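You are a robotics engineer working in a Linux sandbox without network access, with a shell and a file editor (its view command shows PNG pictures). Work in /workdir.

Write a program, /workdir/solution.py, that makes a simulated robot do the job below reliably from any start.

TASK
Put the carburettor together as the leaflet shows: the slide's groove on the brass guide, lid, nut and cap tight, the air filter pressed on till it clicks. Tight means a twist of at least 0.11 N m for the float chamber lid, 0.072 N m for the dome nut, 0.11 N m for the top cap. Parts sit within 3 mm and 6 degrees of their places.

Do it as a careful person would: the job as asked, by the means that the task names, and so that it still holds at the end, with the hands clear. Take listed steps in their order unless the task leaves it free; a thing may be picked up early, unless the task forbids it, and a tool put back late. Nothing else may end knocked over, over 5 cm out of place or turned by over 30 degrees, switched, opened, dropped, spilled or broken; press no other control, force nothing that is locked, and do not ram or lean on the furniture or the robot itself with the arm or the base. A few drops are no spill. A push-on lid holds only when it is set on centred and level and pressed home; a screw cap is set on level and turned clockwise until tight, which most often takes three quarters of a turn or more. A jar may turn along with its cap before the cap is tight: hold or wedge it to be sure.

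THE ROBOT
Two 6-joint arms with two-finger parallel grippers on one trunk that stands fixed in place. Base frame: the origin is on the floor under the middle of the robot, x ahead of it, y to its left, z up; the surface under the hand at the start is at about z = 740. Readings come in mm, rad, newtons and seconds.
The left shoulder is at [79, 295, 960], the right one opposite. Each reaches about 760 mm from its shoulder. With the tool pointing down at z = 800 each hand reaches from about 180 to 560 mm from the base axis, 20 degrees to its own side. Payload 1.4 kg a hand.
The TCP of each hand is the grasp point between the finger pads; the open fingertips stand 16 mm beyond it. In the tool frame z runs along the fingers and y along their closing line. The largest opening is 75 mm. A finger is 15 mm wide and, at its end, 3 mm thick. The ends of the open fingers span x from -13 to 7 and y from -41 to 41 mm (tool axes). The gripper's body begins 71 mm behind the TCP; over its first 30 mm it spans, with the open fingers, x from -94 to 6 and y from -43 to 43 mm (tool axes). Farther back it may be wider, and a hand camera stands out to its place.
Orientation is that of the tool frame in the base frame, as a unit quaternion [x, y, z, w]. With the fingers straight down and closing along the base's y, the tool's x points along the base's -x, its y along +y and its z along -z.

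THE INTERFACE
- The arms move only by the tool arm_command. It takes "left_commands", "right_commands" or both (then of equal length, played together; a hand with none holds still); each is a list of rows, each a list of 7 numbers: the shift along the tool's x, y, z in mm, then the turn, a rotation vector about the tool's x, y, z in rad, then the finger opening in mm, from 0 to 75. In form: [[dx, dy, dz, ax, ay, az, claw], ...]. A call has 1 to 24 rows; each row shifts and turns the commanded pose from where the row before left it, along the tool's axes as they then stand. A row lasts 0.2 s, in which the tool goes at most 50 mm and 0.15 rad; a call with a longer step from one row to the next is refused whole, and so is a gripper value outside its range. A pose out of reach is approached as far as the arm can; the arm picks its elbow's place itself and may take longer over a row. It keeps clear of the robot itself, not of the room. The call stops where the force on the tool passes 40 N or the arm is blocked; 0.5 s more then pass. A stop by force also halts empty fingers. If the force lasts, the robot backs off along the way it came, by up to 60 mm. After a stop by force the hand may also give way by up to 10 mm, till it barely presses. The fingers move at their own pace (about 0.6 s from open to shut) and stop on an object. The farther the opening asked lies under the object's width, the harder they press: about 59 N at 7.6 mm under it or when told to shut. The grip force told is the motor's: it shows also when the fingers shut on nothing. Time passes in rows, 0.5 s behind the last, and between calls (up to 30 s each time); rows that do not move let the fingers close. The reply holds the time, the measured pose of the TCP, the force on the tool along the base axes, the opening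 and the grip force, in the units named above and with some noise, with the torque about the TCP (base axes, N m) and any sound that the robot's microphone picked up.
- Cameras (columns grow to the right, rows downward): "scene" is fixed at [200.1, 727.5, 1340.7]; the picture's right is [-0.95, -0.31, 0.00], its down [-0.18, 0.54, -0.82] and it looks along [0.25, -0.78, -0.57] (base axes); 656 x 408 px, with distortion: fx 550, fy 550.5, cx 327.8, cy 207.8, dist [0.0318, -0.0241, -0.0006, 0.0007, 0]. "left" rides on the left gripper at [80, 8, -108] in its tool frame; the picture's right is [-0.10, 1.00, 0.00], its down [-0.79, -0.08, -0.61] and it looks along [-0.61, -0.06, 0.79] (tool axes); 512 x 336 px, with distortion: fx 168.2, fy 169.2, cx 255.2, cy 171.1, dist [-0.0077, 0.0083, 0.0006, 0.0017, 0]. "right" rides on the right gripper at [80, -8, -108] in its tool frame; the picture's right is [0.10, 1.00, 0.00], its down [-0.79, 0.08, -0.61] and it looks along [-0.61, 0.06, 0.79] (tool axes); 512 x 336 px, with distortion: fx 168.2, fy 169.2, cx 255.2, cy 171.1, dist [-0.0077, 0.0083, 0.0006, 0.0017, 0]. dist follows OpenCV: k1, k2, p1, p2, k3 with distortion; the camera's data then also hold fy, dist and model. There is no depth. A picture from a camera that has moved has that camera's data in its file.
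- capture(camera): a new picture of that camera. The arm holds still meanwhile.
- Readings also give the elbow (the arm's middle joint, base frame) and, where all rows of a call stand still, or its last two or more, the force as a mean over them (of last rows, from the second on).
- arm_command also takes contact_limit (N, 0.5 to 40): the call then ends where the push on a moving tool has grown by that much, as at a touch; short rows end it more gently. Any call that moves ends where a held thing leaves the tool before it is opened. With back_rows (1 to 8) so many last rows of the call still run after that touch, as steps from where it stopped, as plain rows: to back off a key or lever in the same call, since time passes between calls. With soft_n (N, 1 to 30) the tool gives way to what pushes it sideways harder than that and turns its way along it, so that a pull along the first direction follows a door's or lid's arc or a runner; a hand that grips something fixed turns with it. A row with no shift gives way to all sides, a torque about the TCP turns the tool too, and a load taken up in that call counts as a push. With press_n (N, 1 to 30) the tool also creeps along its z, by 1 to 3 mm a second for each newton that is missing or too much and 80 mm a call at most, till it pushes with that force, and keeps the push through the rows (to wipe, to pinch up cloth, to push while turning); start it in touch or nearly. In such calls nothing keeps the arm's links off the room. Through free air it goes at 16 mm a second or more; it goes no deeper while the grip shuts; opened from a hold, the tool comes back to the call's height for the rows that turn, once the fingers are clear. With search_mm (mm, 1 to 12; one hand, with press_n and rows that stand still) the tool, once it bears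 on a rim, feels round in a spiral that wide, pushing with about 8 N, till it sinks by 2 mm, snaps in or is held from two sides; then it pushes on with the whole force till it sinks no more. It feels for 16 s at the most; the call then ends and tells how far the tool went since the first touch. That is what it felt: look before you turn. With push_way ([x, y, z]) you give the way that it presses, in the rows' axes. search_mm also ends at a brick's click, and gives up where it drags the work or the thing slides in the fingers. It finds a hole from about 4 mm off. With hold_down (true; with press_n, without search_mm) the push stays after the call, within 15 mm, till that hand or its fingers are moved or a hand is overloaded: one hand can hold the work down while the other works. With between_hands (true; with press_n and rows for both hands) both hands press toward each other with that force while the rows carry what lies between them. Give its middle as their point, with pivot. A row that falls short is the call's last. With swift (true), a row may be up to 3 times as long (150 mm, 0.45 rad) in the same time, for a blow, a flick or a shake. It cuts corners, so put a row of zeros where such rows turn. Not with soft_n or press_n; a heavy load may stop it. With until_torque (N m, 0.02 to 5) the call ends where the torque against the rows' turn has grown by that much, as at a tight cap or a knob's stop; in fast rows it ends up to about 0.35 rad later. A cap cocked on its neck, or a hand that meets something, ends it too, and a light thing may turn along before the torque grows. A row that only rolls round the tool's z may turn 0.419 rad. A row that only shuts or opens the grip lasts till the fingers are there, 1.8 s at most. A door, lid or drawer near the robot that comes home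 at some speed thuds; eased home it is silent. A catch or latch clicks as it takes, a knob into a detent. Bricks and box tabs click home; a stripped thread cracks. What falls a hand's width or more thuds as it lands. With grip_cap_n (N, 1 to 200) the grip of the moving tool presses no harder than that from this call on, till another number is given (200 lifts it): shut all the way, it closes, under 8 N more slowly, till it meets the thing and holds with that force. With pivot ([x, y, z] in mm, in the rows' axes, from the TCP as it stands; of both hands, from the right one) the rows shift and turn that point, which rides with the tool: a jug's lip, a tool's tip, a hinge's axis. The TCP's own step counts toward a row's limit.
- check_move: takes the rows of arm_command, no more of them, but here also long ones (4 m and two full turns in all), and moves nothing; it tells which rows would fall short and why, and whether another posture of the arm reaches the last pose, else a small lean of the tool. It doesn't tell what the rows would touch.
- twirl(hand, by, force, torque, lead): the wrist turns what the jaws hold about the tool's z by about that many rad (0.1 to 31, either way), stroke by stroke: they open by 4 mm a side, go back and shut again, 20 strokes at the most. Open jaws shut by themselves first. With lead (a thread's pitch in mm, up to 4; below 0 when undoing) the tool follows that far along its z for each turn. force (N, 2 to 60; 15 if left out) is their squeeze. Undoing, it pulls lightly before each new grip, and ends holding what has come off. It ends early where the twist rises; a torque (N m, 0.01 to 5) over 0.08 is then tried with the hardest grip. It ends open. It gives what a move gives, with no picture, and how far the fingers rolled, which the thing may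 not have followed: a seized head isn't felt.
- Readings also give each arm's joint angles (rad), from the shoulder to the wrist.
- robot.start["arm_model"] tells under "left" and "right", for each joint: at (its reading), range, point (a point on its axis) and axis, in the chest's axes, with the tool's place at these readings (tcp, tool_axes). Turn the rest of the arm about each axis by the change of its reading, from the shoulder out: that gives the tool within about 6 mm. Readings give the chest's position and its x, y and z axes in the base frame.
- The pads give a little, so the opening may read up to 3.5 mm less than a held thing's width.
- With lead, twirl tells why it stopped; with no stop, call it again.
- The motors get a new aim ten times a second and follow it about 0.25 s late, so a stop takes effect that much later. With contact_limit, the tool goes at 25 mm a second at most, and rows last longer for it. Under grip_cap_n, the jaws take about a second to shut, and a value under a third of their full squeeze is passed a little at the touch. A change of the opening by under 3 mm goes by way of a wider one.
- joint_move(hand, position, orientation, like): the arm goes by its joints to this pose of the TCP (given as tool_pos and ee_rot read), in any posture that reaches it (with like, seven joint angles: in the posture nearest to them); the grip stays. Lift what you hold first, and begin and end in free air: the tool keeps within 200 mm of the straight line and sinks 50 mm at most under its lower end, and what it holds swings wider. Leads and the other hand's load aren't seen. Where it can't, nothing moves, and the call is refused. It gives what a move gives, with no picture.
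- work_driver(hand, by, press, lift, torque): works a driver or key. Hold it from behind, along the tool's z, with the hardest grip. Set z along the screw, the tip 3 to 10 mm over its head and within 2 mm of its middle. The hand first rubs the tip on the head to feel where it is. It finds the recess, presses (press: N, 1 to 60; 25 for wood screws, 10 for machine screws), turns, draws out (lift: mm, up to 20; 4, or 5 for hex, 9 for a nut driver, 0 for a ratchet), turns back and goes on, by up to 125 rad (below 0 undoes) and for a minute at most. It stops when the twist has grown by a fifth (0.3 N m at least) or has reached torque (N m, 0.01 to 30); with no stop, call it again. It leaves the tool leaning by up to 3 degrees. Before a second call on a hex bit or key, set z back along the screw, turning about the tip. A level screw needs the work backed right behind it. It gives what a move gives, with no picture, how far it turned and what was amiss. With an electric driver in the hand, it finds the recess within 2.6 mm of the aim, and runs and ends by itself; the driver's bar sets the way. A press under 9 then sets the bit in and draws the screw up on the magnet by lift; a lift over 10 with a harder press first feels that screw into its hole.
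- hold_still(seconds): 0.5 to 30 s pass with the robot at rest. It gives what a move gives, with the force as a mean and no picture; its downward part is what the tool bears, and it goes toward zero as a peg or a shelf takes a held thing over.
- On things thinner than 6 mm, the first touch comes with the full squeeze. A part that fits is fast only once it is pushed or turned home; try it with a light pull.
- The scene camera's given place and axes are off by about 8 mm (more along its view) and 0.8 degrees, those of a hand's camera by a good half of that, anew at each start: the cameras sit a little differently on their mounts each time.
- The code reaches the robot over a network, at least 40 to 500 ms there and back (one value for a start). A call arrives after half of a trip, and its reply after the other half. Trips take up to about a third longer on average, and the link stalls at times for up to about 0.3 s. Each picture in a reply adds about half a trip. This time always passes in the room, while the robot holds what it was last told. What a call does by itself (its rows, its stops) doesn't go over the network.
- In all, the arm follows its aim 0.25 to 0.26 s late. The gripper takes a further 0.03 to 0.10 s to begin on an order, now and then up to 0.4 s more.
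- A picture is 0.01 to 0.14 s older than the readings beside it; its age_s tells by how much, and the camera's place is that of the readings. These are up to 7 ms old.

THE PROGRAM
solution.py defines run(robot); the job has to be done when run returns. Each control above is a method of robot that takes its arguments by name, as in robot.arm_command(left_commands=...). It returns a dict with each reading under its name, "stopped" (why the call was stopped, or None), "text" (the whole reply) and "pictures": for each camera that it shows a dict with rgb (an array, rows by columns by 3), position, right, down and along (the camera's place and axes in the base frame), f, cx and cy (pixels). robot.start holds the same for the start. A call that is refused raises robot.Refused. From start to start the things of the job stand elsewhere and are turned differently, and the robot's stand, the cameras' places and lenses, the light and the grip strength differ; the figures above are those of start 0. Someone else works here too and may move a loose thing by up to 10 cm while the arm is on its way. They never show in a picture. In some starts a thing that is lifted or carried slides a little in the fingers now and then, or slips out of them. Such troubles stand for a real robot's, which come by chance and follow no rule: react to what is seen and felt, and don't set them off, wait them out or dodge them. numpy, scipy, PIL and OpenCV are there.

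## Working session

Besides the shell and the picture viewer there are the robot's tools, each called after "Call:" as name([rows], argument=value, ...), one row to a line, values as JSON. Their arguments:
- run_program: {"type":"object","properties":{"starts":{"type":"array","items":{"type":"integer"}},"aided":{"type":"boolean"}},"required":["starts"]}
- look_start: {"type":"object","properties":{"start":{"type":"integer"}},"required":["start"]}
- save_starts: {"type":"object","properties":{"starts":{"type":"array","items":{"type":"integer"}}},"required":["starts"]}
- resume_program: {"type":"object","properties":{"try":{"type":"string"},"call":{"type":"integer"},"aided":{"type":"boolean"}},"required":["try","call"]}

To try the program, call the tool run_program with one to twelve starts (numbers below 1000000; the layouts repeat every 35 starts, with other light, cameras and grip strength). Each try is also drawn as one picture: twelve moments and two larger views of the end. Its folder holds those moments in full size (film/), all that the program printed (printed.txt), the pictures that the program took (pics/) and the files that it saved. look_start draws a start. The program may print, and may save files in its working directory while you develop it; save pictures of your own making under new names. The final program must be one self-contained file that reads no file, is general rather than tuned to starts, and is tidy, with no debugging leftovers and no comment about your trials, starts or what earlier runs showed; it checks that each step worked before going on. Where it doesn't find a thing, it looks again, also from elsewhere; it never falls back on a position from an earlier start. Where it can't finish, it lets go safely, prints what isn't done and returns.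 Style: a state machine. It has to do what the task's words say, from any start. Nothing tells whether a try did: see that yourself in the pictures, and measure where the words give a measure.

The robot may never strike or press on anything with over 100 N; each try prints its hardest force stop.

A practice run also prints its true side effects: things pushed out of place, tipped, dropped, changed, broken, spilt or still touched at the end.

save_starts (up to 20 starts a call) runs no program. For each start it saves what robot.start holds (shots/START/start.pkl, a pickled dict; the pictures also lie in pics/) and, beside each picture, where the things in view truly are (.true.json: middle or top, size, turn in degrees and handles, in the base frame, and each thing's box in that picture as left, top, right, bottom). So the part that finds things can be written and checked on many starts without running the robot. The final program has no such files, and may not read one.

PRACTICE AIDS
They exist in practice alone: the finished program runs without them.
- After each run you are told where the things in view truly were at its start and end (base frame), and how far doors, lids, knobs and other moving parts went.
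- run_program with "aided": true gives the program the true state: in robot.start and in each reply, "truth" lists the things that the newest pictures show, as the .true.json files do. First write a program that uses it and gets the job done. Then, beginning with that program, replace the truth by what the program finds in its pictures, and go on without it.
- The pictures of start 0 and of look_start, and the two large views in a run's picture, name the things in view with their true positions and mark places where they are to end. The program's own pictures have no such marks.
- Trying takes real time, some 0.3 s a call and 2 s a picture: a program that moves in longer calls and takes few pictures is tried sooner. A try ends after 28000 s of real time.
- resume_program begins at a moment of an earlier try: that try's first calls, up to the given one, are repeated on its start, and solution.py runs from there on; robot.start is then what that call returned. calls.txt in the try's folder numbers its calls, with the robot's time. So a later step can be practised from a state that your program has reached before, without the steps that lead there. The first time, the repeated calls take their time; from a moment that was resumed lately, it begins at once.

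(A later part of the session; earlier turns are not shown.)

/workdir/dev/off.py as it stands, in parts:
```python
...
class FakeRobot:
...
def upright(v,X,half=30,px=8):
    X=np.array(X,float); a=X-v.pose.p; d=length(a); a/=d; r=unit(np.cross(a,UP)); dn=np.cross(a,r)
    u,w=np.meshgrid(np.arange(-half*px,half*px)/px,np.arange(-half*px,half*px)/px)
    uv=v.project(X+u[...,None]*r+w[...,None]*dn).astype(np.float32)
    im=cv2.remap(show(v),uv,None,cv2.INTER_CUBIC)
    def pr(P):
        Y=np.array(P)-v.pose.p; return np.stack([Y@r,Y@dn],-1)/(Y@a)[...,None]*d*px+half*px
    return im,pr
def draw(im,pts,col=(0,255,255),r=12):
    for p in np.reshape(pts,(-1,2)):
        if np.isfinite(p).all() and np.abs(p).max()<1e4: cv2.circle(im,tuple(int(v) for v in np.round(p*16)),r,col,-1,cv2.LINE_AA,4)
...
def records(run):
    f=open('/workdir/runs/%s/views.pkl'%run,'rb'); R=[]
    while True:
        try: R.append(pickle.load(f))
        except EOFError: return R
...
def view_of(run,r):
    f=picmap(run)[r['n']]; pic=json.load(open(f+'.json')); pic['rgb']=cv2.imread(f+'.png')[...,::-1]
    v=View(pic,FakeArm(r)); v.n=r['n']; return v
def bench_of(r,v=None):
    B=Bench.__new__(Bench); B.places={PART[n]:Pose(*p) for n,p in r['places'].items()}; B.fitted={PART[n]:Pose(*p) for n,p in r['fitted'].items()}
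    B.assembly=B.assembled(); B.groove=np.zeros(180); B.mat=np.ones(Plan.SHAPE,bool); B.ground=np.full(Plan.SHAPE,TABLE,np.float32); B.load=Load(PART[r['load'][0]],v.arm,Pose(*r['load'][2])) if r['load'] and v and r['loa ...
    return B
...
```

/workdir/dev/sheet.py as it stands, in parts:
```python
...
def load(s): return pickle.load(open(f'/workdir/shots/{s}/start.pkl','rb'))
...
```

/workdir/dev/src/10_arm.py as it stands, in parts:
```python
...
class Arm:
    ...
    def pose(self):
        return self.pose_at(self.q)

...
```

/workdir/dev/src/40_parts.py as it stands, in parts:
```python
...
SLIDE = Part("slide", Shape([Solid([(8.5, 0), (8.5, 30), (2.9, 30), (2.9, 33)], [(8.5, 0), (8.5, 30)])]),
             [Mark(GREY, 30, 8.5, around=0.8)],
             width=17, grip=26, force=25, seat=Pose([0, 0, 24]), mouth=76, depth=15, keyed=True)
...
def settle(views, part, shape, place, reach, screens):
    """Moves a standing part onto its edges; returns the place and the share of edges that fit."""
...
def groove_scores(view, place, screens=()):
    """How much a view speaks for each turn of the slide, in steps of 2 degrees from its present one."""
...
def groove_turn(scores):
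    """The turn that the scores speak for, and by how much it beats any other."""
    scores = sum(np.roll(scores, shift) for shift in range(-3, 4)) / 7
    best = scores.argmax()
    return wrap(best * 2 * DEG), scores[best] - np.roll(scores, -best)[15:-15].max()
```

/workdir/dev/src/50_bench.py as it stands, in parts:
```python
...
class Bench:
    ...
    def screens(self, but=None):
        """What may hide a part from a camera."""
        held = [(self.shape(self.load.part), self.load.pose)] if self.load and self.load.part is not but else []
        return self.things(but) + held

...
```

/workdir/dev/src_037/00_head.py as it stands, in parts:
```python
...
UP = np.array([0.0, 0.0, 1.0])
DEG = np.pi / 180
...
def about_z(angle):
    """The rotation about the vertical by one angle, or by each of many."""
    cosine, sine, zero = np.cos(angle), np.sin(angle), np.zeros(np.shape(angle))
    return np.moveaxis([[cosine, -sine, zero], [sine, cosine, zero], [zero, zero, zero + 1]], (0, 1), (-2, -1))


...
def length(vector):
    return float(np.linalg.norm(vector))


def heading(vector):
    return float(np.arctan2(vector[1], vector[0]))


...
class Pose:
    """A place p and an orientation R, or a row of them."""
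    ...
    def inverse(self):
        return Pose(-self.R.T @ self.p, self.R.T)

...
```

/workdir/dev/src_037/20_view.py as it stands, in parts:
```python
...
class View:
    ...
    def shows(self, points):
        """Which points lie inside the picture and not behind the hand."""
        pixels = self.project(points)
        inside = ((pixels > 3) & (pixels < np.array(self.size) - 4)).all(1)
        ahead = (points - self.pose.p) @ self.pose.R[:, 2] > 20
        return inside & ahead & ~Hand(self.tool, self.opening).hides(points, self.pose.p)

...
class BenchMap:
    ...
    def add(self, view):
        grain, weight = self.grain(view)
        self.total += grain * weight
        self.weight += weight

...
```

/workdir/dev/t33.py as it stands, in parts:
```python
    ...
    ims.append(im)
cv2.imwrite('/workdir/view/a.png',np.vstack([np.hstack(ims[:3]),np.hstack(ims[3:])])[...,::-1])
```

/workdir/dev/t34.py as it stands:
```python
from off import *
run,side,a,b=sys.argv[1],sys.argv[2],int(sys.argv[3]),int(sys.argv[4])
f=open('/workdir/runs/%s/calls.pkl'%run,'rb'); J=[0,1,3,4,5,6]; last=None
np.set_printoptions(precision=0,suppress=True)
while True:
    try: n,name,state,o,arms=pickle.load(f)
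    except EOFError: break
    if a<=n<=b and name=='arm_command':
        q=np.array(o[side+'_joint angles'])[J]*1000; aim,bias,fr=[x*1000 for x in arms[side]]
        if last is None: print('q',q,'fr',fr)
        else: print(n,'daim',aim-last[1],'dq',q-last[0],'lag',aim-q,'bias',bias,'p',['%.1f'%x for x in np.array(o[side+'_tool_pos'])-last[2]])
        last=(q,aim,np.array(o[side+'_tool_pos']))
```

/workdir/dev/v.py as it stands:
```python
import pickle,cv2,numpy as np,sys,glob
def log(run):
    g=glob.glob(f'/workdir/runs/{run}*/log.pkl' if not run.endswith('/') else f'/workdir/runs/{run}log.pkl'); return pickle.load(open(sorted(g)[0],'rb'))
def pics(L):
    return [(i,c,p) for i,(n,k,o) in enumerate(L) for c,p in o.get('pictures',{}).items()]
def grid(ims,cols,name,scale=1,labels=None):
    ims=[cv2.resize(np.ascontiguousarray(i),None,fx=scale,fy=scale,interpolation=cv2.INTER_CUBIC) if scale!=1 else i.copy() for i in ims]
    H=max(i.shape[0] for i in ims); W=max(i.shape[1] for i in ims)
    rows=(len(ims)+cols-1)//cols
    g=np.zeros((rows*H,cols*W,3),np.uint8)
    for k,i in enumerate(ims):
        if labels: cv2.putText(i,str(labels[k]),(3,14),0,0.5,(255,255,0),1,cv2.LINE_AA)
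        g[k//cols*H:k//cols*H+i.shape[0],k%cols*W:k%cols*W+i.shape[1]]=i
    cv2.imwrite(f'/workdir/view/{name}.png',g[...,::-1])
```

```bash
cd /workdir; cat > dev/t40.py <<'E'
import sys,glob,re
for d in sorted(glob.glob('/workdir/runs/%s_start*'%sys.argv[1])):
    out=[];n=0;ed=0;p=''
    for l in open(d+'/log.txt'):
        w=l.split()
        if len(w)>3 and w[2]=='AIM':
            if n: out.append('%s%d-'%(p,n))
            p=w[3][:3]; n=0; ed=0
        elif len(w)>2 and w[2]=='PUSH_ON': p=''
        elif p and ' aim [' in l: n+=1
        elif 'edged' in l: ed+=1
        elif 'entered' in l: e=[float(x) for x in re.findall(r'-?\d+\.\d*',l.split('[')[1].split(']')[0])]
        elif 'inserted' in l:
            v=[float(x) for x in re.findall(r'-?\d+\.\d*',l.split('[')[1].split(']')[0])]
            out.append('%s%d,%d %.1f/%.0f>%.1f/%.0f%s'%(p,n,ed,(e[0]**2+e[1]**2)**.5,e[2],(v[0]**2+v[1]**2)**.5,v[2],'T' if 'TILT' in l else '')); n=0
    print(d.split('/')[-1][9:],'|'.join(out))
E
python dev/t40.py 038; for d in runs/038_start*; do echo -n "${d:14} "; awk '/CHECKED union/{f=1} f&&/CHOOSE slide/{exit} f' $d/log.txt | grep "spout\|stroke\|STRAIGHTEN" | sed -E 's/TRUE\(uni [0-9,-]+ z[0-9]+ y(-?[0-9]+) t[0-9]+\) TRUE\(bod [0-9,-]+ z[0-9]+ y(-?[0-9]+) t[0-9]+\)/\1 \2/' | awk '/STRAIGHTEN/{printf "| "} /spout/{d=$5-$6; if(d>180)d-=360; if(d<-180)d+=360; if($4!="None")printf "%.0f:%d ",$4,d; else printf "N "} /stroke/{if($8>2125||$6<-5||$4>0)printf "(%s %s %s lag%s) ",$4,$6,$8,$18} END{print ""}'; done
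```

```text
10 flo2,1 1.9/-2>1.7/-8|lid2,1 1.2/-2>1.4/-2|uni2,1 0.5/-1>0.7/-16|nut2,4 0.7/-0>1.4/-1|sli1,1 0.5/-2>0.7/-19|spr3,2 0.7/-1>1.9/-15|cap2,1 0.4/-1>0.3/-2
18 flo2,1 2.3/-4>2.2/-10|lid2,3 1.0/-2>0.6/-1|uni2,1 0.7/-1>0.6/-16|nut3,5 2.4/0>2.3/0T|sli2,1 0.6/-2>0.6/-15|spr3,1 0.8/-0>3.4/-14|cap4,3 1.3/-2>1.3/-2
22 flo2,2 0.7/-2>0.8/-10|lid2,1 0.8/-2>0.9/-1|uni2,1 1.5/-4>0.5/-18|nut2,1 0.9/-1>0.4/-1|sli4,2 1.3/5>1.3/5|sli3,2 1.3/6>1.3/6|sli3,5 0.9/0>6.9/-0|sli2,5 2.6/0>0.8/-1|sli3-|sli3,2 1.4/-0>1.7/-16|spr2,2 0.9/-1>1.0/-14|cap2,2 0.5/-1>0.4/-3
24 flo2,1 1.8/-1>1.4/-9|lid1,1 2.0/-2>2.1/-2|uni3,5 3.6/0>3.6/0|uni2,2 0.3/-1>0.3/-18|nut1,1 1.1/-1>0.7/-1|sli2,5 1.9/-0>1.9/-0|sli2,5 1.6/-0>1.0/-0|sli2,5 1.2/0>1.0/-0|sli2,2 1.7/-0>1.1/-1|sli2,1 0.6/-0>0.9/-1|sli2,5 0.9/0>1.0/-0|sli3,5 0.9/-0>1.3/-0T|sli2,2 1.2/-0>1.1/-9|sli3,4 0.8/-3>0.2/-16|spr6,1 1.2/-0>1.6/-14|cap2,3 1.6/-0>0.8/-2
25 flo2,1 1.1/-1>1.7/-7|lid3,1 0.9/-2>1.4/-2|uni2,1 0.5/-2>0.9/-18|nut2,1 1.9/-0>1.8/-1|sli2,3 1.3/-0>0.4/-16|spr1,1 0.9/-2>0.6/-14|cap2,5 2.1/2>2.4/2|cap2,2 0.8/-0>0.5/-2
26 flo3,2 1.6/-1>0.4/-8|lid2,1 0.4/-0>0.7/-2|uni2,4 2.1/-0>0.6/-18|nut3,2 1.2/-1>1.3/-1|sli2,5 1.5/0>1.5/-0|sli3,2 0.9/-5>1.0/-16|spr2,2 1.1/-3>1.0/-14|cap3,1 0.1/-2>0.3/-3
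28 flo2,3 1.5/-2>2.4/-8|lid2,1 0.6/-0>0.6/-2|uni2,3 0.4/-0>0.5/-17|nut1,1 0.6/-1>0.1/-0|sli2,1 1.3/-0>0.4/-16|spr1,1 3.2/-8>3.2/-8|spr2,3 0.9/-3>0.7/-13|cap3,2 1.6/-2>0.9/-2
29 flo2,1 0.8/-2>1.9/-10|lid2,1 0.6/-1>1.1/-2|uni2,2 1.3/-1>0.8/-16|nut3,2 2.1/-0>2.5/-1|sli2,3 0.9/-3>0.6/-15|spr2,3 0.8/-3>1.4/-14|cap2,2 1.3/-2>0.9/-2
30 flo2,1 0.9/-3>1.5/-10|lid1,1 0.3/-2>0.4/-2|uni2,2 0.1/-0>0.6/-17|nut3,3 1.0/2>1.0/2|nut2,3 1.2/1>1.1/-1|sli3,2 1.4/-0>1.1/-15|spr3,1 0.5/-0>0.9/-14|cap2,1 0.7/-2>0.2/-2
32 flo2,2 1.2/-1>1.9/-8|lid2,1 0.6/-1>0.9/-2|uni2,5 0.3/-5>0.4/-16|nut1,1 0.7/-0>0.3/-1|sli2,1 0.6/-1>0.2/-17|spr3,2 1.3/-1>0.2/-13|cap2,3 1.9/-1>0.6/-3
34 flo2,3 3.8/-0>3.8/-0|flo2,2 2.7/-4>2.7/-4T|flo3,2 0.4/-0>1.6/-10|lid2,1 0.1/-0>0.5/-1|uni4,4 0.4/-1>0.2/-17|nut2,1 0.7/-0>0.6/-2|sli2,1 0.3/-1>0.5/-15|spr3,3 0.2/-2>0.8/-13|cap3,2 0.1/-1>0.6/-2
8 flo5,1 0.1/-1>1.2/-8|lid2,5 6.0/-0>6.0/-0|lid3,2 1.2/-2>0.7/-2|uni3,1 0.5/-1>0.8/-17|nut5,3 0.9/-0>0.6/-0|sli2,1 1.2/-1>0.4/-15|spr3,1 0.7/-2>2.5/-13|cap3,3 0.6/-0>0.4/-3
10 | -2:-1 -2:-1 -2:-1 | -1:1 -1:1 -1:1 | 0:2 0:2 0:2 (-88 -31 2176 lag-47) 1:1 0:1 -1:1 
18 | -3:-4 -2:-4 -3:-4 | -4:-4 -3:-4 -4:-4 | 1:1 0:1 0:1 (-88 -20 2188 lag54) -2:1 -1:1 -1:1 
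22 | 3:4 5:4 2:4 | -7:-6 -6:-6 -7:-6 (-88 -22 2186 lag36) -8:-6 -7:-6 -8:-6 (60 0 2121 lag-29) | 52:52 52:52 51:52 | 51:52 50:52 52:52 | 46:48 46:48 46:48 | 46:48 46:48 46:48 | 17:18 17:18 16:18 | 17:18 18:18 16:18 | 16:17 17:17 17:17 | 17:18 18:18 16:18 | 17:18 17:18 16:18 (-87 -51 2157 lag46) -5:-7 -6:-7 -8:-7 (59 4 2125 lag-30) | 52:52 51:52 52:52 | 51:52 51:52 51:52 | 16:18 16:18 18:18 | 17:17 16:17 16:17 | 16:17 16:17 15:17 | 15:17 17:17 15:17 | 16:18 16:18 15:18 | 17:17 17:17 16:17 (-83 -68 2140 lag43) -2:-3 -1:-3 -1:-3 
24 | -25:-28 -25:-28 -25:-28 | -8:-10 -8:-10 -8:-10 (-89 -19 2190 lag43) -9:-10 -8:-10 -9:-10 (60 -6 2115 lag-25) | -9:-9 -8:-9 -8:-9 | -1:-2 1:-2 -1:-2 (-94 -35 2173 lag53) -1:-2 -1:-2 -1:-2 
25 | 0:1 0:1 -0:1 (-90 -41 2167 lag-36) 1:0 -0:0 -0:0 
26 | -4:-3 -3:-3 -2:-3 | 2:1 3:1 3:1 (-90 -27 2181 lag41) 2:1 2:1 0:1 
28 | -1:-1 -2:-1 -1:-1 | 1:0 1:0 0:0 (-89 -8 2201 lag-37) 1:0 1:0 1:0 
29 | -9:-10 -8:-10 -9:-10 | -3:-3 0:-3 -1:-3 | -4:-3 -1:-3 -2:-3 | -1:0 0:0 0:0 (-88 -27 2181 lag-31) -1:-1 -1:-1 -1:-1 
30 | -15:-16 -14:-16 -14:-16 | -2:-3 -3:-3 -2:-3 | -2:-2 -2:-2 -3:-2 | -2:-3 -1:-3 -2:-3 | -4:-3 -3:-3 -4:-3 | -4:-2 -4:-2 -4:-2 | -1:0 -0:0 -1:0 (-88 -45 2163 lag50) -8:-7 -9:-7 -8:-7 (60 1 2121 lag-27) | -4:-3 -6:-3 -4:-3 | 2:4 2:4 2:4 (-86 -29 2178 lag51) -2:0 -0:0 -1:0 
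32 | 2:6 2:6 2:6 (-90 -19 2189 lag37) 2:5 2:5 1:5 
34 | -3:-3 -2:-3 -2:-3 | 1:1 2:1 1:1 (-88 -39 2169 lag44) -1:1 0:1 1:1 
8 | 20:19 21:19 20:19 | 3:2 2:2 2:2 (-89 -30 2178 lag-28) 0:1 1:1 0:1 
```

```bash
cd /workdir; awk '$1>=975 && $1<=1190' runs/038_start22/log.txt | grep -v "sight body\|search" | cut -c1-140 | head -90
```

```text
 975  1915    spout -1.4 TRUE(uni 323,-38 z61 y-77 t0) TRUE(bod 335,-68 z0 y-74 t0)
 975  1915 CHOOSE slide
 975  1915    errand slide left lean 0 None
 975  1915 FETCH slide
 980  1933    sight slide [-0.3  0.1  0. ] 0.51 vs(-4.0 2.5 -0.5 y3)
 980  1933    groove 0 conf 0.97
 982  1936    sight slide [0.4 0.1 0. ] 0.47 vs(-3.6 2.6 -0.5 y3)
 982  1936    groove 2 conf 0.75
 985  1942    grip miss [0.8 0.  0.5] opening 16.1
 989  1946    load slide [ 0.  -0.2  0. ] 0.37 vs(-2.3 3.1 -0.4 y6) 
 989  1946 CARRY slide
 992  1954    load slide [ 4.7 -0.3 -0. ] 0.25 vs(-0.0 3.5 5.0 y1 TILT5) SLID
 992  1954 SET_DOWN slide
 999  1970    stood [404.9 141.  745.9]
1003  1975    sight slide [ 1.2 -4.9  0. ] 0.38 vs(-3.9 2.0 -0.5 y2)
1003  1975    groove 12 conf 0.04
1003  1975 CHOOSE slide
1003  1975    errand slide left lean 0 None
1003  1975 FETCH slide
1005  1978    sight slide [0.  0.6 0. ] 0.45 vs(-3.8 2.6 -0.5 y14)
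1005  1978    groove -6 conf 0.08
1007  1981    sight slide [ 0.1 -0.2  0. ] 0.40 vs(-3.7 2.4 -0.5 y8)
1007  1981    groove -78 conf 0.23
1008  1983 CHOOSE slide
1008  1983    errand slide left lean 20 None
1008  1983 FETCH slide
1010  1988    sight slide [-0.6  0.1  0. ] 0.54 vs(-4.3 2.5 -0.5 y-70)
1010  1988    groove 0 conf 0.01
1012  1991    sight slide [ 0.8 -0.3  0. ] 0.50 vs(-3.6 2.2 -0.5 y-70)
1012  1991    groove 24 conf 0.52
1013  1993 CHOOSE slide
1013  1993    errand slide left lean 20 None
1013  1993 FETCH slide
1015  1996    sight slide [-0.7  0.   0. ] 0.50 vs(-4.2 2.3 -0.5 y-46)
1015  1996    groove 0 conf 0.37
1017  1999    sight slide [0.5 0.1 0. ] 0.61 vs(-3.7 2.4 -0.5 y-46)
1017  1999    groove 4 conf 1.19
1021  2007    grip miss [ 0.5 -0.8  1. ] opening 16.1
1025  2011    load slide [ 0.  -0.2 -0. ] 0.42 vs(-3.7 3.1 -0.6 y-43) 
1025  2011 CARRY slide
1028  2018    load slide [-0.  -0.4  0. ] 0.51 vs(-4.0 1.8 -0.3 y-43) 
1028  2018 AIM slide
1030  2021    load slide [ 0.  -0.2 -0. ] 0.56 vs(-3.8 2.1 -0.3 y-43) 
1030  2021    aim [ 4.5  0.4 11.2]
1036  2030    aim [2.  1.1 4.4]
1042  2041    aim [-0.1 -0.2  3.6]
1046  2048    aim [2.  0.7 5.1]
1046  2048 INSERT slide
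1047  2050    edged 1.0 [ 1.3 -0.2  4.8]
1048  2052    edged 5.826885609774195 [ 1.2 -0.5  4.6]
1048  2052    entered [ 1.2 -0.5  4.6]
1048  2052    inserted [ 1.2 -0.5  4.6] vs(-4.6 0.8 -0.9 y-43)
1049  2054 AIM slide
1051  2055    load slide [ 0.  -0.1  0. ] 0.50 vs(-3.7 1.7 -0.4 y-43) 
1051  2055    aim [1.4 1.2 6.1]
1053  2057    aim [1.3 0.6 4.1]
1055  2059    aim [1.9 0.6 6.9]
1055  2059 INSERT slide
1056  2062    edged 1.0 [1.7 0.7 6.4]
1057  2064    edged 7.382016762468538 [1.2 0.6 5.9]
1057  2064    entered [1.2 0.6 5.9]
1057  2064    inserted [1.2 0.6 5.9] vs(-4.3 2.4 -0.6 y-43)
1058  2066 AIM slide
1060  2067    load slide [ 0.  -0.1  0. ] 0.46 vs(-4.2 1.9 0.1 y-43) 
1060  2067    aim [ 2.7  0.6 11.6]
1066  2077    aim [ 5.1  0.8 11.9]
1068  2079    aim [2.2 0.7 5.4]
1068  2079 INSERT slide
1069  2081    edged 1.0 [ 0.7 -0.1  0.3]
1070  2082    edged 3.0 [ 0.8 -0.3  0.3]
1071  2084    edged 5.0 [ 0.8 -0.2  0.2]
1072  2086    edged 7.0 [ 0.8 -0.3  0.1]
1073  2088    edged 9.0 [ 0.8 -0.3  0.1]
1073  2088    entered [ 0.8 -0.3  0.1]
1076  2091    inserted [ 6.6  1.9 -0. ] vs(-4.6 2.1 -0.5 y-43)
1077  2093 AIM slide
1079  2094    load slide [ 0.  -0.1  0. ] 0.53 vs(-4.0 1.1 -0.8 y-43) 
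1079  2094    aim [0.1 2.3 6.7]
1082  2099    aim [1.3 1.5 6.5]
1082  2099 INSERT slide
1083  2101    edged 1.0 [-2.8  0.1  0.7]
1084  2103    edged 3.0 [-2.6  0.1  0.7]
1085  2105    edged 5.0 [-2.6  0.1  0.6]
1086  2106    edged 7.0 [-2.7  0.2  0.5]
1087  2108    edged 9.0 [-2.6  0.2  0.4]
1087  2108    entered [-2.6  0.2  0.4]
1091  2114    inserted [-0.4  0.7 -1.3] vs(-4.3 1.6 -0.8 y-43)
1092  2116 AIM slide
1094  2118    load slide [-0. -0.  0.] 0.49 vs(-4.2 1.5 -0.8 y-43) 
1094  2118    aim [-2.5 -1.6  6.7]
```

```bash
cd /workdir; awk '$1>=595 && $1<=1001' runs/038_start24/log.txt | grep -v "sight body\|edged\| aim \|groove" | cut -c1-170 | head -90
```

```text
 595  1434    spout -0.7 TRUE(uni 340,-31 z61 y116 t0) TRUE(bod 321,-4 z0 y118 t0)
 595  1434 CHOOSE slide
 595  1434    errand slide right lean 0 None
 595  1434 FETCH slide
 597  1440    sight slide [-0.3  0.7  0. ] 0.41 vs(6.4 -5.2 -0.5 y-5)
 599  1444    sight slide [ 0.7 -0.4  0. ] 0.40 vs(7.1 -5.6 -0.5 y-3)
 602  1451    grip miss [-0.3  0.4  0.8] opening 16.1
 605  1458    [arm_command] {'stopped': 'stopped in row 6 (right hand): the held thing left the tool; the commanded pose is now the measured one', 'stopped in row 6 (righ
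 607  1460 TROUBLE FETCH the arm stopped: stopped in row 6 (right hand): the held thing left the tool; the commanded pose is now the measured one
 607  1460 RECOVER slide
 611  1466 CHOOSE slide
 611  1466 SURVEY slide
 646  1588    search body [ 495.6 -348.6] 0.15 0.07
 646  1588    search body [619.9 138.6] 0.11 0.08
 646  1588    search filter [ 420.5 -200. ] 0.65 0.54
 646  1588    search cap [456.4 -73.3] 0.67 0.42
 646  1588    search slide [345.3  22.6] 0.23 0.11
 646  1588    search toppled slide [ 475.3 -114.4] 0.52 0.35
 646  1588    search spring [ 362.  -266.4] 0.59 0.35
 646  1588    12 views [('filter', 'vs(6.5 -5.0 0.0)'), ('cap', 'vs(7.4 -5.3 0.5)'), ('toppled slide', 'vs(8 -5 tilt 90 yaw -102 mine -10)'), ('spring', 'vs(5.0 -4.4 0.0)
 646  1588 CHOOSE slide
 646  1588 TROUBLE CHOOSE the body is not found
 646  1588 RECOVER slide
 650  1619 CHOOSE slide
 650  1619 SURVEY slide
 686  1732    search body [322.6  12.2] 0.56 0.33
 686  1732    search filter [ 420.5 -200. ] 0.64 0.57
 686  1732    search cap [456.7 -73.2] 0.70 0.44
 686  1732    search slide [334.4  -6.2] 0.27 0.14
 686  1732    search toppled slide [ 475.3 -114.1] 0.42 0.32
 686  1732    search spring [ 362.1 -266.7] 0.55 0.30
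 686  1732    12 views [('body', 'vs(7.9 -4.3 0.0 y-0)'), ('filter', 'vs(6.5 -5.0 0.0)'), ('cap', 'vs(7.7 -5.2 0.5)'), ('toppled slide', 'vs(8 -5 tilt 90 yaw -102 mine -1
 686  1732 CHOOSE slide
 686  1732    errand toppled slide right lean 0 (array([ 340., -120.]), 0)
 686  1732 FETCH slide
 689  1758    sight toppled slide [-0.  -0.  -1.5] 0.45 vs(8 -5 tilt 90 yaw -102 mine -12)
 691  1762    sight toppled slide [ 0.1 -0.   2.8] 0.44 vs(8 -5 tilt 90 yaw -102 mine -9)
 695  1772    grip miss [ 0.2 -0.1  1.7] opening 16.4
 699  1777    load toppled slide [ 0.3  0.4 -0.2] 0.55 vs(9 -6 tilt 88 yaw -89 mine -10) 
 699  1777 SET_DOWN slide
 702  1785    load toppled slide [-0.  0.  0.] 0.53 vs(8 -4 tilt 90 yaw -91 mine 0) 
 707  1797    stood [ 336.8 -120.2  740.7]
 711  1802    sight toppled slide [-0.2  1.9  1.1] 0.46 vs(9 -3 tilt 90 yaw -89 mine 1)
 711  1802 CHOOSE slide
 711  1802    errand toppled slide right lean 20 None
 711  1802 FETCH slide
 713  1808    sight toppled slide [ 1.1 -4.5 -0.5] 0.58 vs(10 -8 tilt 90 yaw -89 mine 0)
 715  1812    sight toppled slide [ 0.4 -0.4  0.3] 0.55 vs(10 -8 tilt 90 yaw -89 mine 0)
 719  1821    grip miss [0.4 1.  1.4] opening 16.4
 722  1826 SET_DOWN slide
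 732  1856    stood [ 342.1 -118.3  743.7]
 736  1861    sight slide [1.9 7.8 0. ] 0.27 vs(2.0 -13.5 7.5 y89 TILT90)
 736  1861    search slide [395.2 -12.3] 0.26 0.11
 736  1861    search toppled slide [362.5 -56.4] 0.33 0.08
 736  1861    search slide None 0.00 0.00
 736  1861    search toppled slide None 0.00 0.00
 736  1861 CHOOSE slide
 736  1861    errand slide right lean 0 None
 736  1861 FETCH slide
 740  1877    sight slide [ 1.8 -0.6  0. ] 0.18 vs(3.7 -14.1 7.5 y-81 TILT90)
 740  1877    search slide [ 357.4 -100.3] 0.30 0.13
 740  1877    search toppled slide [348.2 -98.6] 0.34 0.24
 740  1877    search slide None 0.00 0.00
 740  1877    search toppled slide None 0.00 0.00
 740  1877 CHOOSE slide
 740  1877    errand slide right lean 0 None
 740  1877 FETCH slide
 743  1886    sight slide [1.7 2.6 0. ] 0.19 vs(17.2 -0.7 7.5 y-39 TILT90)
 743  1886    search slide [330.7  -6.7] 0.20 0.12
 743  1886    search toppled slide [ 354.2 -102.5] 0.40 0.19
 743  1886 CHOOSE slide
 743  1886    errand toppled slide right lean 50 None
 743  1886 FETCH slide
 747  1902    sight toppled slide [-1.3 -3.7  2.2] 0.32 vs(11 -9 tilt 90 yaw -27 mine -114)
 747  1902    search slide [ 337.6 -137.9] 0.16 0.09
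 747  1902    search toppled slide [349.1 -99.8] 0.54 0.27
 749  1907    sight toppled slide [-1.2 -1.1  2.6] 0.67 vs(6 -4 tilt 90 yaw -27 mine -113)
 755  1920    grip miss [0.7 2.  1.7] opening 16.4
 758  1925 SET_DOWN slide
 769  1955    stood [ 348.5 -100.9  741.6]
 773  1960    sight slide [ 2.5 -1.6  0. ] 0.66 vs(7.0 -4.5 -0.5 y-168)
 773  1960 CHOOSE slide
 773  1960    errand slide right lean 0 None
 773  1960 FETCH slide
 776  1968    sight slide [-0.5  0.2  0. ] 0.56 vs(6.6 -4.4 -0.5 y2)
 778  1972    sight slide [ 0.6 -0.2  0. ] 0.46 vs(7.1 -4.5 -0.5 y2)
 782  1982    grip miss [ 0.9 -0.2  1.7] opening 16.1
 786  1987    load slide [-0.   0.1 -0. ] 0.53 vs(6.8 -4.6 -0.5 y2 TILT2) 
 786  1987 CARRY slide
 790  2001    load slide [ 2.5  0.1 -0. ] 0.51 vs(8.2 -6.3 6.0 y2 TILT6) SLID
```

```bash
cd /workdir; awk '$1>=790 && $1<=1001' runs/038_start24/log.txt | grep -v "sight body\|edged\| aim \|AIM\|INSERT\|CHOOSE\|entered" | cut -c1-110 | head -70; cd dev; python t34.py 038_start22 left 1042 1058 | cut -c1-190
```

```text
 790  2001    load slide [ 2.5  0.1 -0. ] 0.51 vs(8.2 -6.3 6.0 y2 TILT6) SLID
 790  2001 SET_DOWN slide
 800  2029    stood [ 352.8 -102.5  746.7]
 804  2034    sight slide [-0.   0.2  0. ] 0.49 vs(6.8 -4.3 -0.5 y2)
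 804  2034    groove -152 conf 0.46
 804  2034    errand slide right lean 0 None
 804  2034 FETCH slide
 806  2041    sight slide [0.1 0.1 0. ] 0.45 vs(6.9 -4.2 -0.5 y-150)
 806  2041    groove -2 conf 0.27
 808  2045    sight slide [0.1 0.  0. ] 0.57 vs(7.0 -4.1 -0.5 y-152)
 808  2045    groove -2 conf 0.37
 811  2052    grip miss [-0.4  0.6  0.9] opening 16.1
 815  2057    load slide [0.1 0.3 0. ] 0.58 vs(6.9 -4.7 -0.1 y-154) 
 815  2057 CARRY slide
 818  2066    load slide [0. 0. 0.] 0.51 vs(7.9 -4.1 0.5 y-154) 
 820  2069    load slide [ 0. -0.  0.] 0.61 vs(8.1 -4.4 0.1 y-154) 
 830  2087    inserted [ 1.2  1.5 -0.2] vs(7.9 -3.5 0.3 y-153)
 833  2092    load slide [ 0. -0. -0.] 0.54 vs(7.2 -4.0 -0.1 y-154) 
 846  2118    inserted [ 0.7  0.7 -0.2] vs(7.7 -4.0 0.3 y-154)
 849  2122    load slide [ 0.   0.1 -0. ] 0.56 vs(7.9 -4.3 0.1 y-154) 
 860  2144    inserted [ 0.9  0.4 -0.2] vs(7.8 -4.0 0.3 y-153)
 863  2149    load slide [0. 0. 0.] 0.61 vs(7.8 -3.5 -0.1 y-154) 
 872  2166    inserted [-1.1 -0.3 -1.1] vs(7.2 -3.5 -0.6 y-153)
 875  2171    load slide [0.  0.2 0. ] 0.45 vs(7.6 -4.2 -0.1 y-154) 
 885  2190    inserted [-0.8 -0.3 -1. ] vs(7.5 -3.3 -0.5 y-154)
 888  2194    load slide [ 0. -0.  0.] 0.48 vs(7.7 -4.2 -0.4 y-153) 
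 898  2214    inserted [ 1.   0.3 -0.3] vs(7.9 -4.0 0.2 y-154)
 901  2218    load slide [-0. -0. -0.] 0.57 vs(7.4 -3.5 -0.5 y-154) 
 918  2252    inserted [ 1.   0.9 -0.5] vs(7.6 -3.4 0.0 y-153 TILT2)
 919  2255 RECOVER slide
 922  2260 SET_DOWN slide
 932  2283    stood [ 354.3 -102.7  739.6]
 936  2288    sight slide [-0.  -0.1  0. ] 0.57 vs(7.2 -4.9 -0.5 y-153)
 936  2288    groove -90 conf 0.58
 936  2288    errand slide right lean 0 None
 936  2288 FETCH slide
 938  2293    sight slide [-0.5  0.1  0. ] 0.53 vs(6.7 -4.8 -0.5 y117)
 938  2293    groove 0 conf 0.12
 940  2297    sight slide [ 0.4 -0.   0. ] 0.49 vs(7.1 -4.8 -0.5 y117)
 940  2297    groove 8 conf 0.28
 941  2300    errand slide right lean 0 None
 941  2300 FETCH slide
 943  2303    sight slide [ 0.1 -0.3  0. ] 0.51 vs(7.2 -5.1 -0.5 y125)
 943  2303    groove 0 conf 0.31
 945  2307    sight slide [0.2 0.2 0. ] 0.54 vs(7.4 -4.9 -0.5 y125)
 945  2307    groove 158 conf 0.14
 946  2310    errand slide right lean 0 None
 946  2310 FETCH slide
 949  2318    sight slide [-0.3 -0.2  0. ] 0.70 vs(7.1 -5.1 -0.5 y-77)
 949  2318    groove 80 conf 1.28
 949  2318    errand slide right lean 0 None
 949  2318 FETCH slide
 952  2328    sight slide [0.1 0.3 0. ] 0.50 vs(7.2 -4.8 -0.5 y3)
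 952  2328    groove -2 conf 1.49
 954  2332    sight slide [-0.  0.  0.] 0.45 vs(7.2 -4.7 -0.5 y1)
 954  2332    groove 0 conf 1.48
 958  2341    grip miss [0.9 1.1 1.2] opening 16.1
 962  2347    load slide [0.  0.1 0. ] 0.47 vs(6.3 -4.7 0.1 y0) 
 962  2347 CARRY slide
 966  2361    load slide [-0.   0.4 -0. ] 0.65 vs(7.5 -4.1 0.1 y-0) 
 968  2364    load slide [ 0.  -0.1 -0. ] 0.66 vs(7.9 -3.9 -0.4 y0) 
 976  2378    inserted [ 0.7  0.8 -8.9] vs(7.1 -3.5 0.6 y1)
 979  2383    load slide [ 0.  -0.2  0. ] 0.64 vs(7.3 -3.5 0.0 y0) 
 997  2419    inserted [ -0.1  -0.2 -16.5] vs(7.8 -3.7 0.0 y0)
 999  2423 CHECK slide
1001  2425    CHECKED slide proud 28.5 share 0.42 TRUE(sli 314,16 z24 y119 t0) TRUE(bod 320,-3 z0 y120 t0)
1001  2425    errand spring right lean 0 None
1001  2425 FETCH spring
q [ 955.  696. 1379.  710. 1573.  -44.] fr [12. 13. 18. 22. 17. 13.]
1044 daim [ 0. -4.  0.  2.  0.  0.] dq [ 0.  0. -2. 14.  0.  0.] lag [  5. -12.  12.   5.  16.  -9.] bias [  0. -17.   5.  -8.   5.  -3.] p ['-1.8', '2.4', '-0.2']
1045 daim [ 0. -1.  0. -3.  0.  0.] dq [ 0.  0.  2. -8.  0.  0.] lag [  5. -13.  10.  10.  16.  -9.] bias [  0. -19.   5. -11.   5.  -3.] p ['1.0', '-1.5', '0.5']
1047 daim [ 0. 16.  0.  0.  0.  0.] dq [0. 0. 0. 3. 1. 0.] lag [ 5.  3. 10.  7. 15. -9.] bias [  0. -21.   5. -10.   5.  -3.] p ['-0.8', '0.5', '-0.7']
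1048 daim [0. 9. 0. 0. 0. 0.] dq [1. 0. 0. 0. 0. 0.] lag [ 4. 12. 10.  7. 15. -9.] bias [  0. -21.   5. -10.   5.  -3.] p ['-0.2', '0.1', '-0.2']
1049 daim [  0. -48. -30.  12.   0.   0.] dq [-1. -1. -7.  9. -1.  0.] lag [  5. -35. -13.  11.  16.  -9.] bias [  0. -21.   5. -10.   5.  -3.] p ['0.3', '0.3', '2.2']
1050 daim [-28.  -4.  39. -51. -54. -18.] dq [-14.   0.   3. -11. -25. -12.] lag [ -9. -39.  24. -30. -13. -14.] bias [  0. -21.   5. -10.   5.  -3.] p ['3.6', '0.6', '-0.1']
1052 daim [ 0.  0.  0.  0.  0. 37.] dq [-2. -2.  9. -8. -5. 12.] lag [ -7. -37.  15. -22.  -8.  11.] bias [  0. -23.   5. -10.   4.  -2.] p ['-0.6', '0.2', '-1.9']
1054 daim [  0.  25.   0.   0.   0. -23.] dq [ 0. -4.  2.  0.  2.  7.] lag [ -7.  -8.  13. -22. -10. -20.] bias [  0. -23.   5. -10.   4.  -2.] p ['0.3', '-0.6', '2.0']
1056 daim [ 0. 16.  0.  0.  0.  0.] dq [-2.  2.  0.  0. -2. -3.] lag [ -5.   6.  13. -22.  -8. -17.] bias [  0. -23.   5. -10.   4.  -3.] p ['0.1', '0.2', '-0.5']
1057 daim [ 0. 13.  0.  0.  0.  0.] dq [ 0.  0.  0.  0.  0. -2.] lag [ -5.  19.  13. -22.  -8. -15.] bias [  0. -23.   5. -10.   4.  -3.] p ['-0.2', '0.4', '-0.5']
1058 daim [  0. -62. -33.  44.   0.   0.] dq [  0.  -3. -11.  12.   0.  -2.] lag [ -5. -40.  -9.  10.  -8. -13.] bias [  0. -23.   5. -10.   4.  -3.] p ['0.3', '0.1', '3.7']
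```

```bash
cd /workdir/dev; cat > t41.py <<'E'
from off import *
np.set_printoptions(precision=0,suppress=True)
for d in sorted(glob.glob('/workdir/runs/%s_start*'%sys.argv[1]))[:int(sys.argv[2])]:
    f=open(d+'/calls.pkl','rb'); A={'left':[],'right':[]}; cnt={}
    while True:
        try: n,name,state,o,arms=pickle.load(f)
        except EOFError: break
        cnt[state]=cnt.get(state,0)+1
        if state=='AIM':
            for s in arms:
                x=np.r_[arms[s][1],arms[s][2]]*1000
                if not A[s] or (A[s][-1]!=x).any(): A[s].append(x)
    for s in A:
        if len(A[s])>20:
            X=np.array(A[s]); print(d[-7:],s[0],len(X),'bias sd',X[:,:6].std(0),'fr10',np.percentile(X[:,6:],10,axis=0),'fr90',np.percentile(X[:,6:],90,axis=0))
print(cnt)
E
python t41.py 038 12
```

```text
start10 l 34 bias sd [ 1.  7. 13.  8.  0.  2.] fr10 [10. 28. 15. 23. 22. 16.] fr90 [11. 36. 24. 32. 24. 20.]
start18 r 35 bias sd [1. 3. 8. 7. 1. 4.] fr10 [10. 29. 20. 12. 20. 16.] fr90 [15. 36. 23. 20. 22. 19.]
start22 l 43 bias sd [1. 7. 4. 5. 1. 1.] fr10 [12. 15. 16. 20. 17. 12.] fr90 [13. 33. 18. 24. 19. 14.]
start22 r 25 bias sd [2. 3. 3. 3. 1. 2.] fr10 [11. 29. 19. 18. 21. 15.] fr90 [12. 38. 21. 22. 24. 18.]
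start24 r 75 bias sd [3. 6. 5. 2. 2. 2.] fr10 [12. 27. 13. 20. 16. 16.] fr90 [14. 34. 16. 25. 20. 19.]
start25 l 31 bias sd [1. 4. 7. 7. 1. 1.] fr10 [10. 34. 14. 19. 16. 12.] fr90 [11. 38. 16. 25. 20. 14.]
start26 l 41 bias sd [ 5.  8. 10.  3.  2.  6.] fr10 [11. 28. 16. 18. 17. 15.] fr90 [12. 39. 25. 21. 23. 18.]
start28 r 23 bias sd [2. 3. 4. 3. 1. 2.] fr10 [ 8. 30. 19. 24. 18. 13.] fr90 [10. 33. 21. 27. 22. 17.]
start29 l 30 bias sd [5. 8. 9. 4. 1. 6.] fr10 [ 7. 27. 17. 21. 13. 12.] fr90 [12. 37. 24. 26. 18. 18.]
start30 r 33 bias sd [3. 8. 4. 2. 2. 1.] fr10 [ 9. 26. 17. 17. 16. 15.] fr90 [11. 34. 21. 23. 23. 17.]
start32 l 21 bias sd [1. 5. 7. 4. 1. 1.] fr10 [10. 26. 16. 20. 16. 15.] fr90 [11. 37. 19. 26. 19. 17.]
start32 r 22 bias sd [3. 4. 8. 4. 1. 1.] fr10 [ 9. 30. 15. 21. 21. 15.] fr90 [10. 37. 19. 27. 23. 18.]
start34 r 56 bias sd [1. 4. 7. 6. 2. 2.] fr10 [11. 30. 15. 22. 20. 11.] fr90 [13. 35. 20. 29. 23. 14.]
_start8 l 79 bias sd [ 5.  5. 14.  8.  1.  6.] fr10 [10. 28. 14. 13. 18. 12.] fr90 [13. 38. 20. 21. 21. 16.]
{'SURVEY': 35, 'FETCH': 179, 'CARRY': 20, 'AIM': 98, 'INSERT': 57, 'CHECK': 23, 'SET_DOWN': 62, 'SCREW': 185, 'REGRIP': 184, 'REACH': 8, 'STRAIGHTEN': 24, 'BRACE': 19, 'PUSH_ON': 14, 'RELEASE': 5, 'FINISH': 4}
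```

```bash
cd /workdir/dev; cat > t42.py <<'E'
from off import *
D=[]; ims=[]
for d in sorted(glob.glob('/workdir/runs/03[678]_start*')):
    run=os.path.basename(d)
    for r in records(run):
        t=r['truth'].get('slide')
        if 'slide' in r['places'] and t and t['tilt']<2 and r['state']!='SURVEY':
            P=Pose(*r['places']['slide']); cam=Pose(*r['pose'])
            if length(cam.p-P.p)>260 or length(P.p[:2]-t['centre'][:2])>22: continue
            v=view_of(run,r); B=bench_of(r,v); sc=B.screens(SLIDE)
            if not v.shows((P.p+30*UP)[None])[0]: continue
            P,sh=settle([v],SLIDE,SLIDE.shape,P,3,sc)
            if sh<0.33: continue
            P=Pose(P.p,about_z(t['yaw']*DEG)); s=groove_scores(v,P,sc); s=sum(np.roll(s,k) for k in range(-3,4))/7
            eye=P.inverse()(v.pose.p); good=max(s[:4].max(),s[-3:].max()); other=s[15:-15].max()
            D.append((abs(heading(eye))/DEG,np.arctan2(eye[2]-30,length(eye[:2]))/DEG,length(eye),good,other,run,r['n'],r['state']))
pickle.dump(D,open('groove.pkl','wb'))
A=np.array([d[:5] for d in D]); print(len(A))
for lo,hi in ((0,150),(150,190),(190,270)):
  for a in range(0,180,30):
    m=(A[:,0]>=a)&(A[:,0]<a+30)&(A[:,2]>=lo)&(A[:,2]<hi)
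    if m.sum(): print('d',lo,hi,'az',a,'n',m.sum(),'el %.0f good %.2f+-%.2f other %.2f+-%.2f right %.0f%%'%(A[m,1].mean(),A[m,3].mean(),A[m,3].std(),A[m,4].mean(),A[m,4].std(),100*(A[m,3]>A[m,4]).mean()))
E
python t42.py; cd ..; for d in runs/03[678]_start*; do awk '/groove/{c=$6} /FETCH slide/{f=1} f&&/sight slide/{v=$NF} f&&/grip miss/{printf "%s:%s ",c,v; f=0}' $d/log.txt; done
```

```text
761
d 0 150 az 0 n 2 el 56 good 4.68+-0.06 other 0.08+-0.01 right 100%
d 0 150 az 30 n 10 el 50 good 3.22+-2.21 other 2.24+-2.50 right 80%
d 0 150 az 60 n 5 el 51 good 1.26+-1.11 other 0.67+-0.65 right 60%
d 0 150 az 90 n 6 el 47 good 1.86+-0.19 other 0.82+-0.81 right 67%
d 0 150 az 120 n 6 el 58 good 0.96+-1.18 other 1.85+-1.79 right 33%
d 0 150 az 150 n 3 el 56 good 0.56+-0.82 other 0.06+-0.06 right 33%
d 150 190 az 0 n 14 el 61 good 2.36+-1.18 other 0.36+-0.39 right 93%
d 150 190 az 30 n 29 el 50 good 0.92+-1.08 other 0.45+-0.56 right 59%
d 150 190 az 60 n 18 el 53 good 1.09+-0.47 other 0.31+-0.30 right 89%
d 150 190 az 90 n 45 el 58 good 0.63+-0.63 other 0.58+-0.41 right 53%
d 150 190 az 120 n 30 el 46 good 0.39+-0.60 other 0.53+-0.56 right 37%
d 150 190 az 150 n 53 el 50 good 0.66+-0.61 other 0.32+-0.39 right 62%
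d 190 270 az 0 n 117 el 52 good 1.72+-0.48 other 0.27+-0.27 right 97%
d 190 270 az 30 n 45 el 51 good 0.67+-0.64 other 0.28+-0.32 right 64%
d 190 270 az 60 n 73 el 57 good 0.72+-0.23 other 0.26+-0.23 right 95%
d 190 270 az 90 n 110 el 54 good 0.62+-0.27 other 0.32+-0.26 right 83%
d 190 270 az 120 n 96 el 51 good 0.49+-0.34 other 0.22+-0.21 right 78%
d 190 270 az 150 n 99 el 54 good 0.33+-0.37 other 0.13+-0.20 right 52%
6.60:y1) 6.30:y-3) 1.23:y2) 6.40:y0) 2.03:y-1) 3.36:y-6) 7.87:y-6) 1.03:y3) 0.36:y2) 0.36:y2) 4.96:y-2) 1.10:y-1) 1.06:y0) 1.06:y0) 0.00:y0) 2.11:y2) 2.24:y3) 2.24:y3) 2.77:y1) 2.17:y-1) 3.87:y-7) 2.60:y6) 3.96:y5) 5.18:y-2) 0.73:y-2) 0.75:y3) 1.19:y-46) 0.37:y-3) 2.59:y-3) 2.59:y-3) 2.59:y-3) 0.06:TILT90) 0.53:y2) 0.37:y-152) 1.48:y1) 4.71:y-1) 8.30:y1) 5.21:y-1) 1.48:y-2) 2.05:y-2) 2.04:y-1) 3.51:y-1) 1.82:y0) 
```

```bash
cd /workdir/dev; cat > t43.py <<'E'
from off import *
D=pickle.load(open('groove.pkl','rb')); bad=sorted([d for d in D if d[4]>d[3]+0.3],key=lambda d:d[3]-d[4]); seen=set(); ims=[]
for d in bad:
    key=(d[5],d[6]//12)
    if key in seen: continue
    seen.add(key); r=[r for r in records(d[5]) if r['n']==d[6]][0]; v=view_of(d[5],r); B=bench_of(r,v); sc=B.screens(SLIDE)
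    P,sh=settle([v],SLIDE,SLIDE.shape,Pose(*r['places']['slide']),3,sc); P=Pose(P.p,about_z(r['truth']['slide']['yaw']*DEG))
    a,c=groove_turn(groove_scores(v,P,sc)); im,pr=upright(v,P.p+18*UP,22,5)
    draw(im,pr(P([[7.2,0,30]])),(0,255,0),30); draw(im,pr((P@Pose(R=about_z(a)))([[7.2,0,30]])),(255,0,0),30)
    cv2.putText(im,'%s %d az%d %.1f/%.1f'%(d[5][1:3]+d[5][9:],d[6],d[0],d[3],d[4]),(2,12),0,0.42,(255,255,0)); ims.append(im)
    if len(ims)==18: break
print(len(bad),len(ims)); ims+=[ims[0]*0]*(18-len(ims))
cv2.imwrite('/workdir/view/a.png',np.vstack([np.hstack(ims[i:i+6]) for i in (0,6,12)])[...,::-1])
E
python t43.py
```

```text
83 18
```

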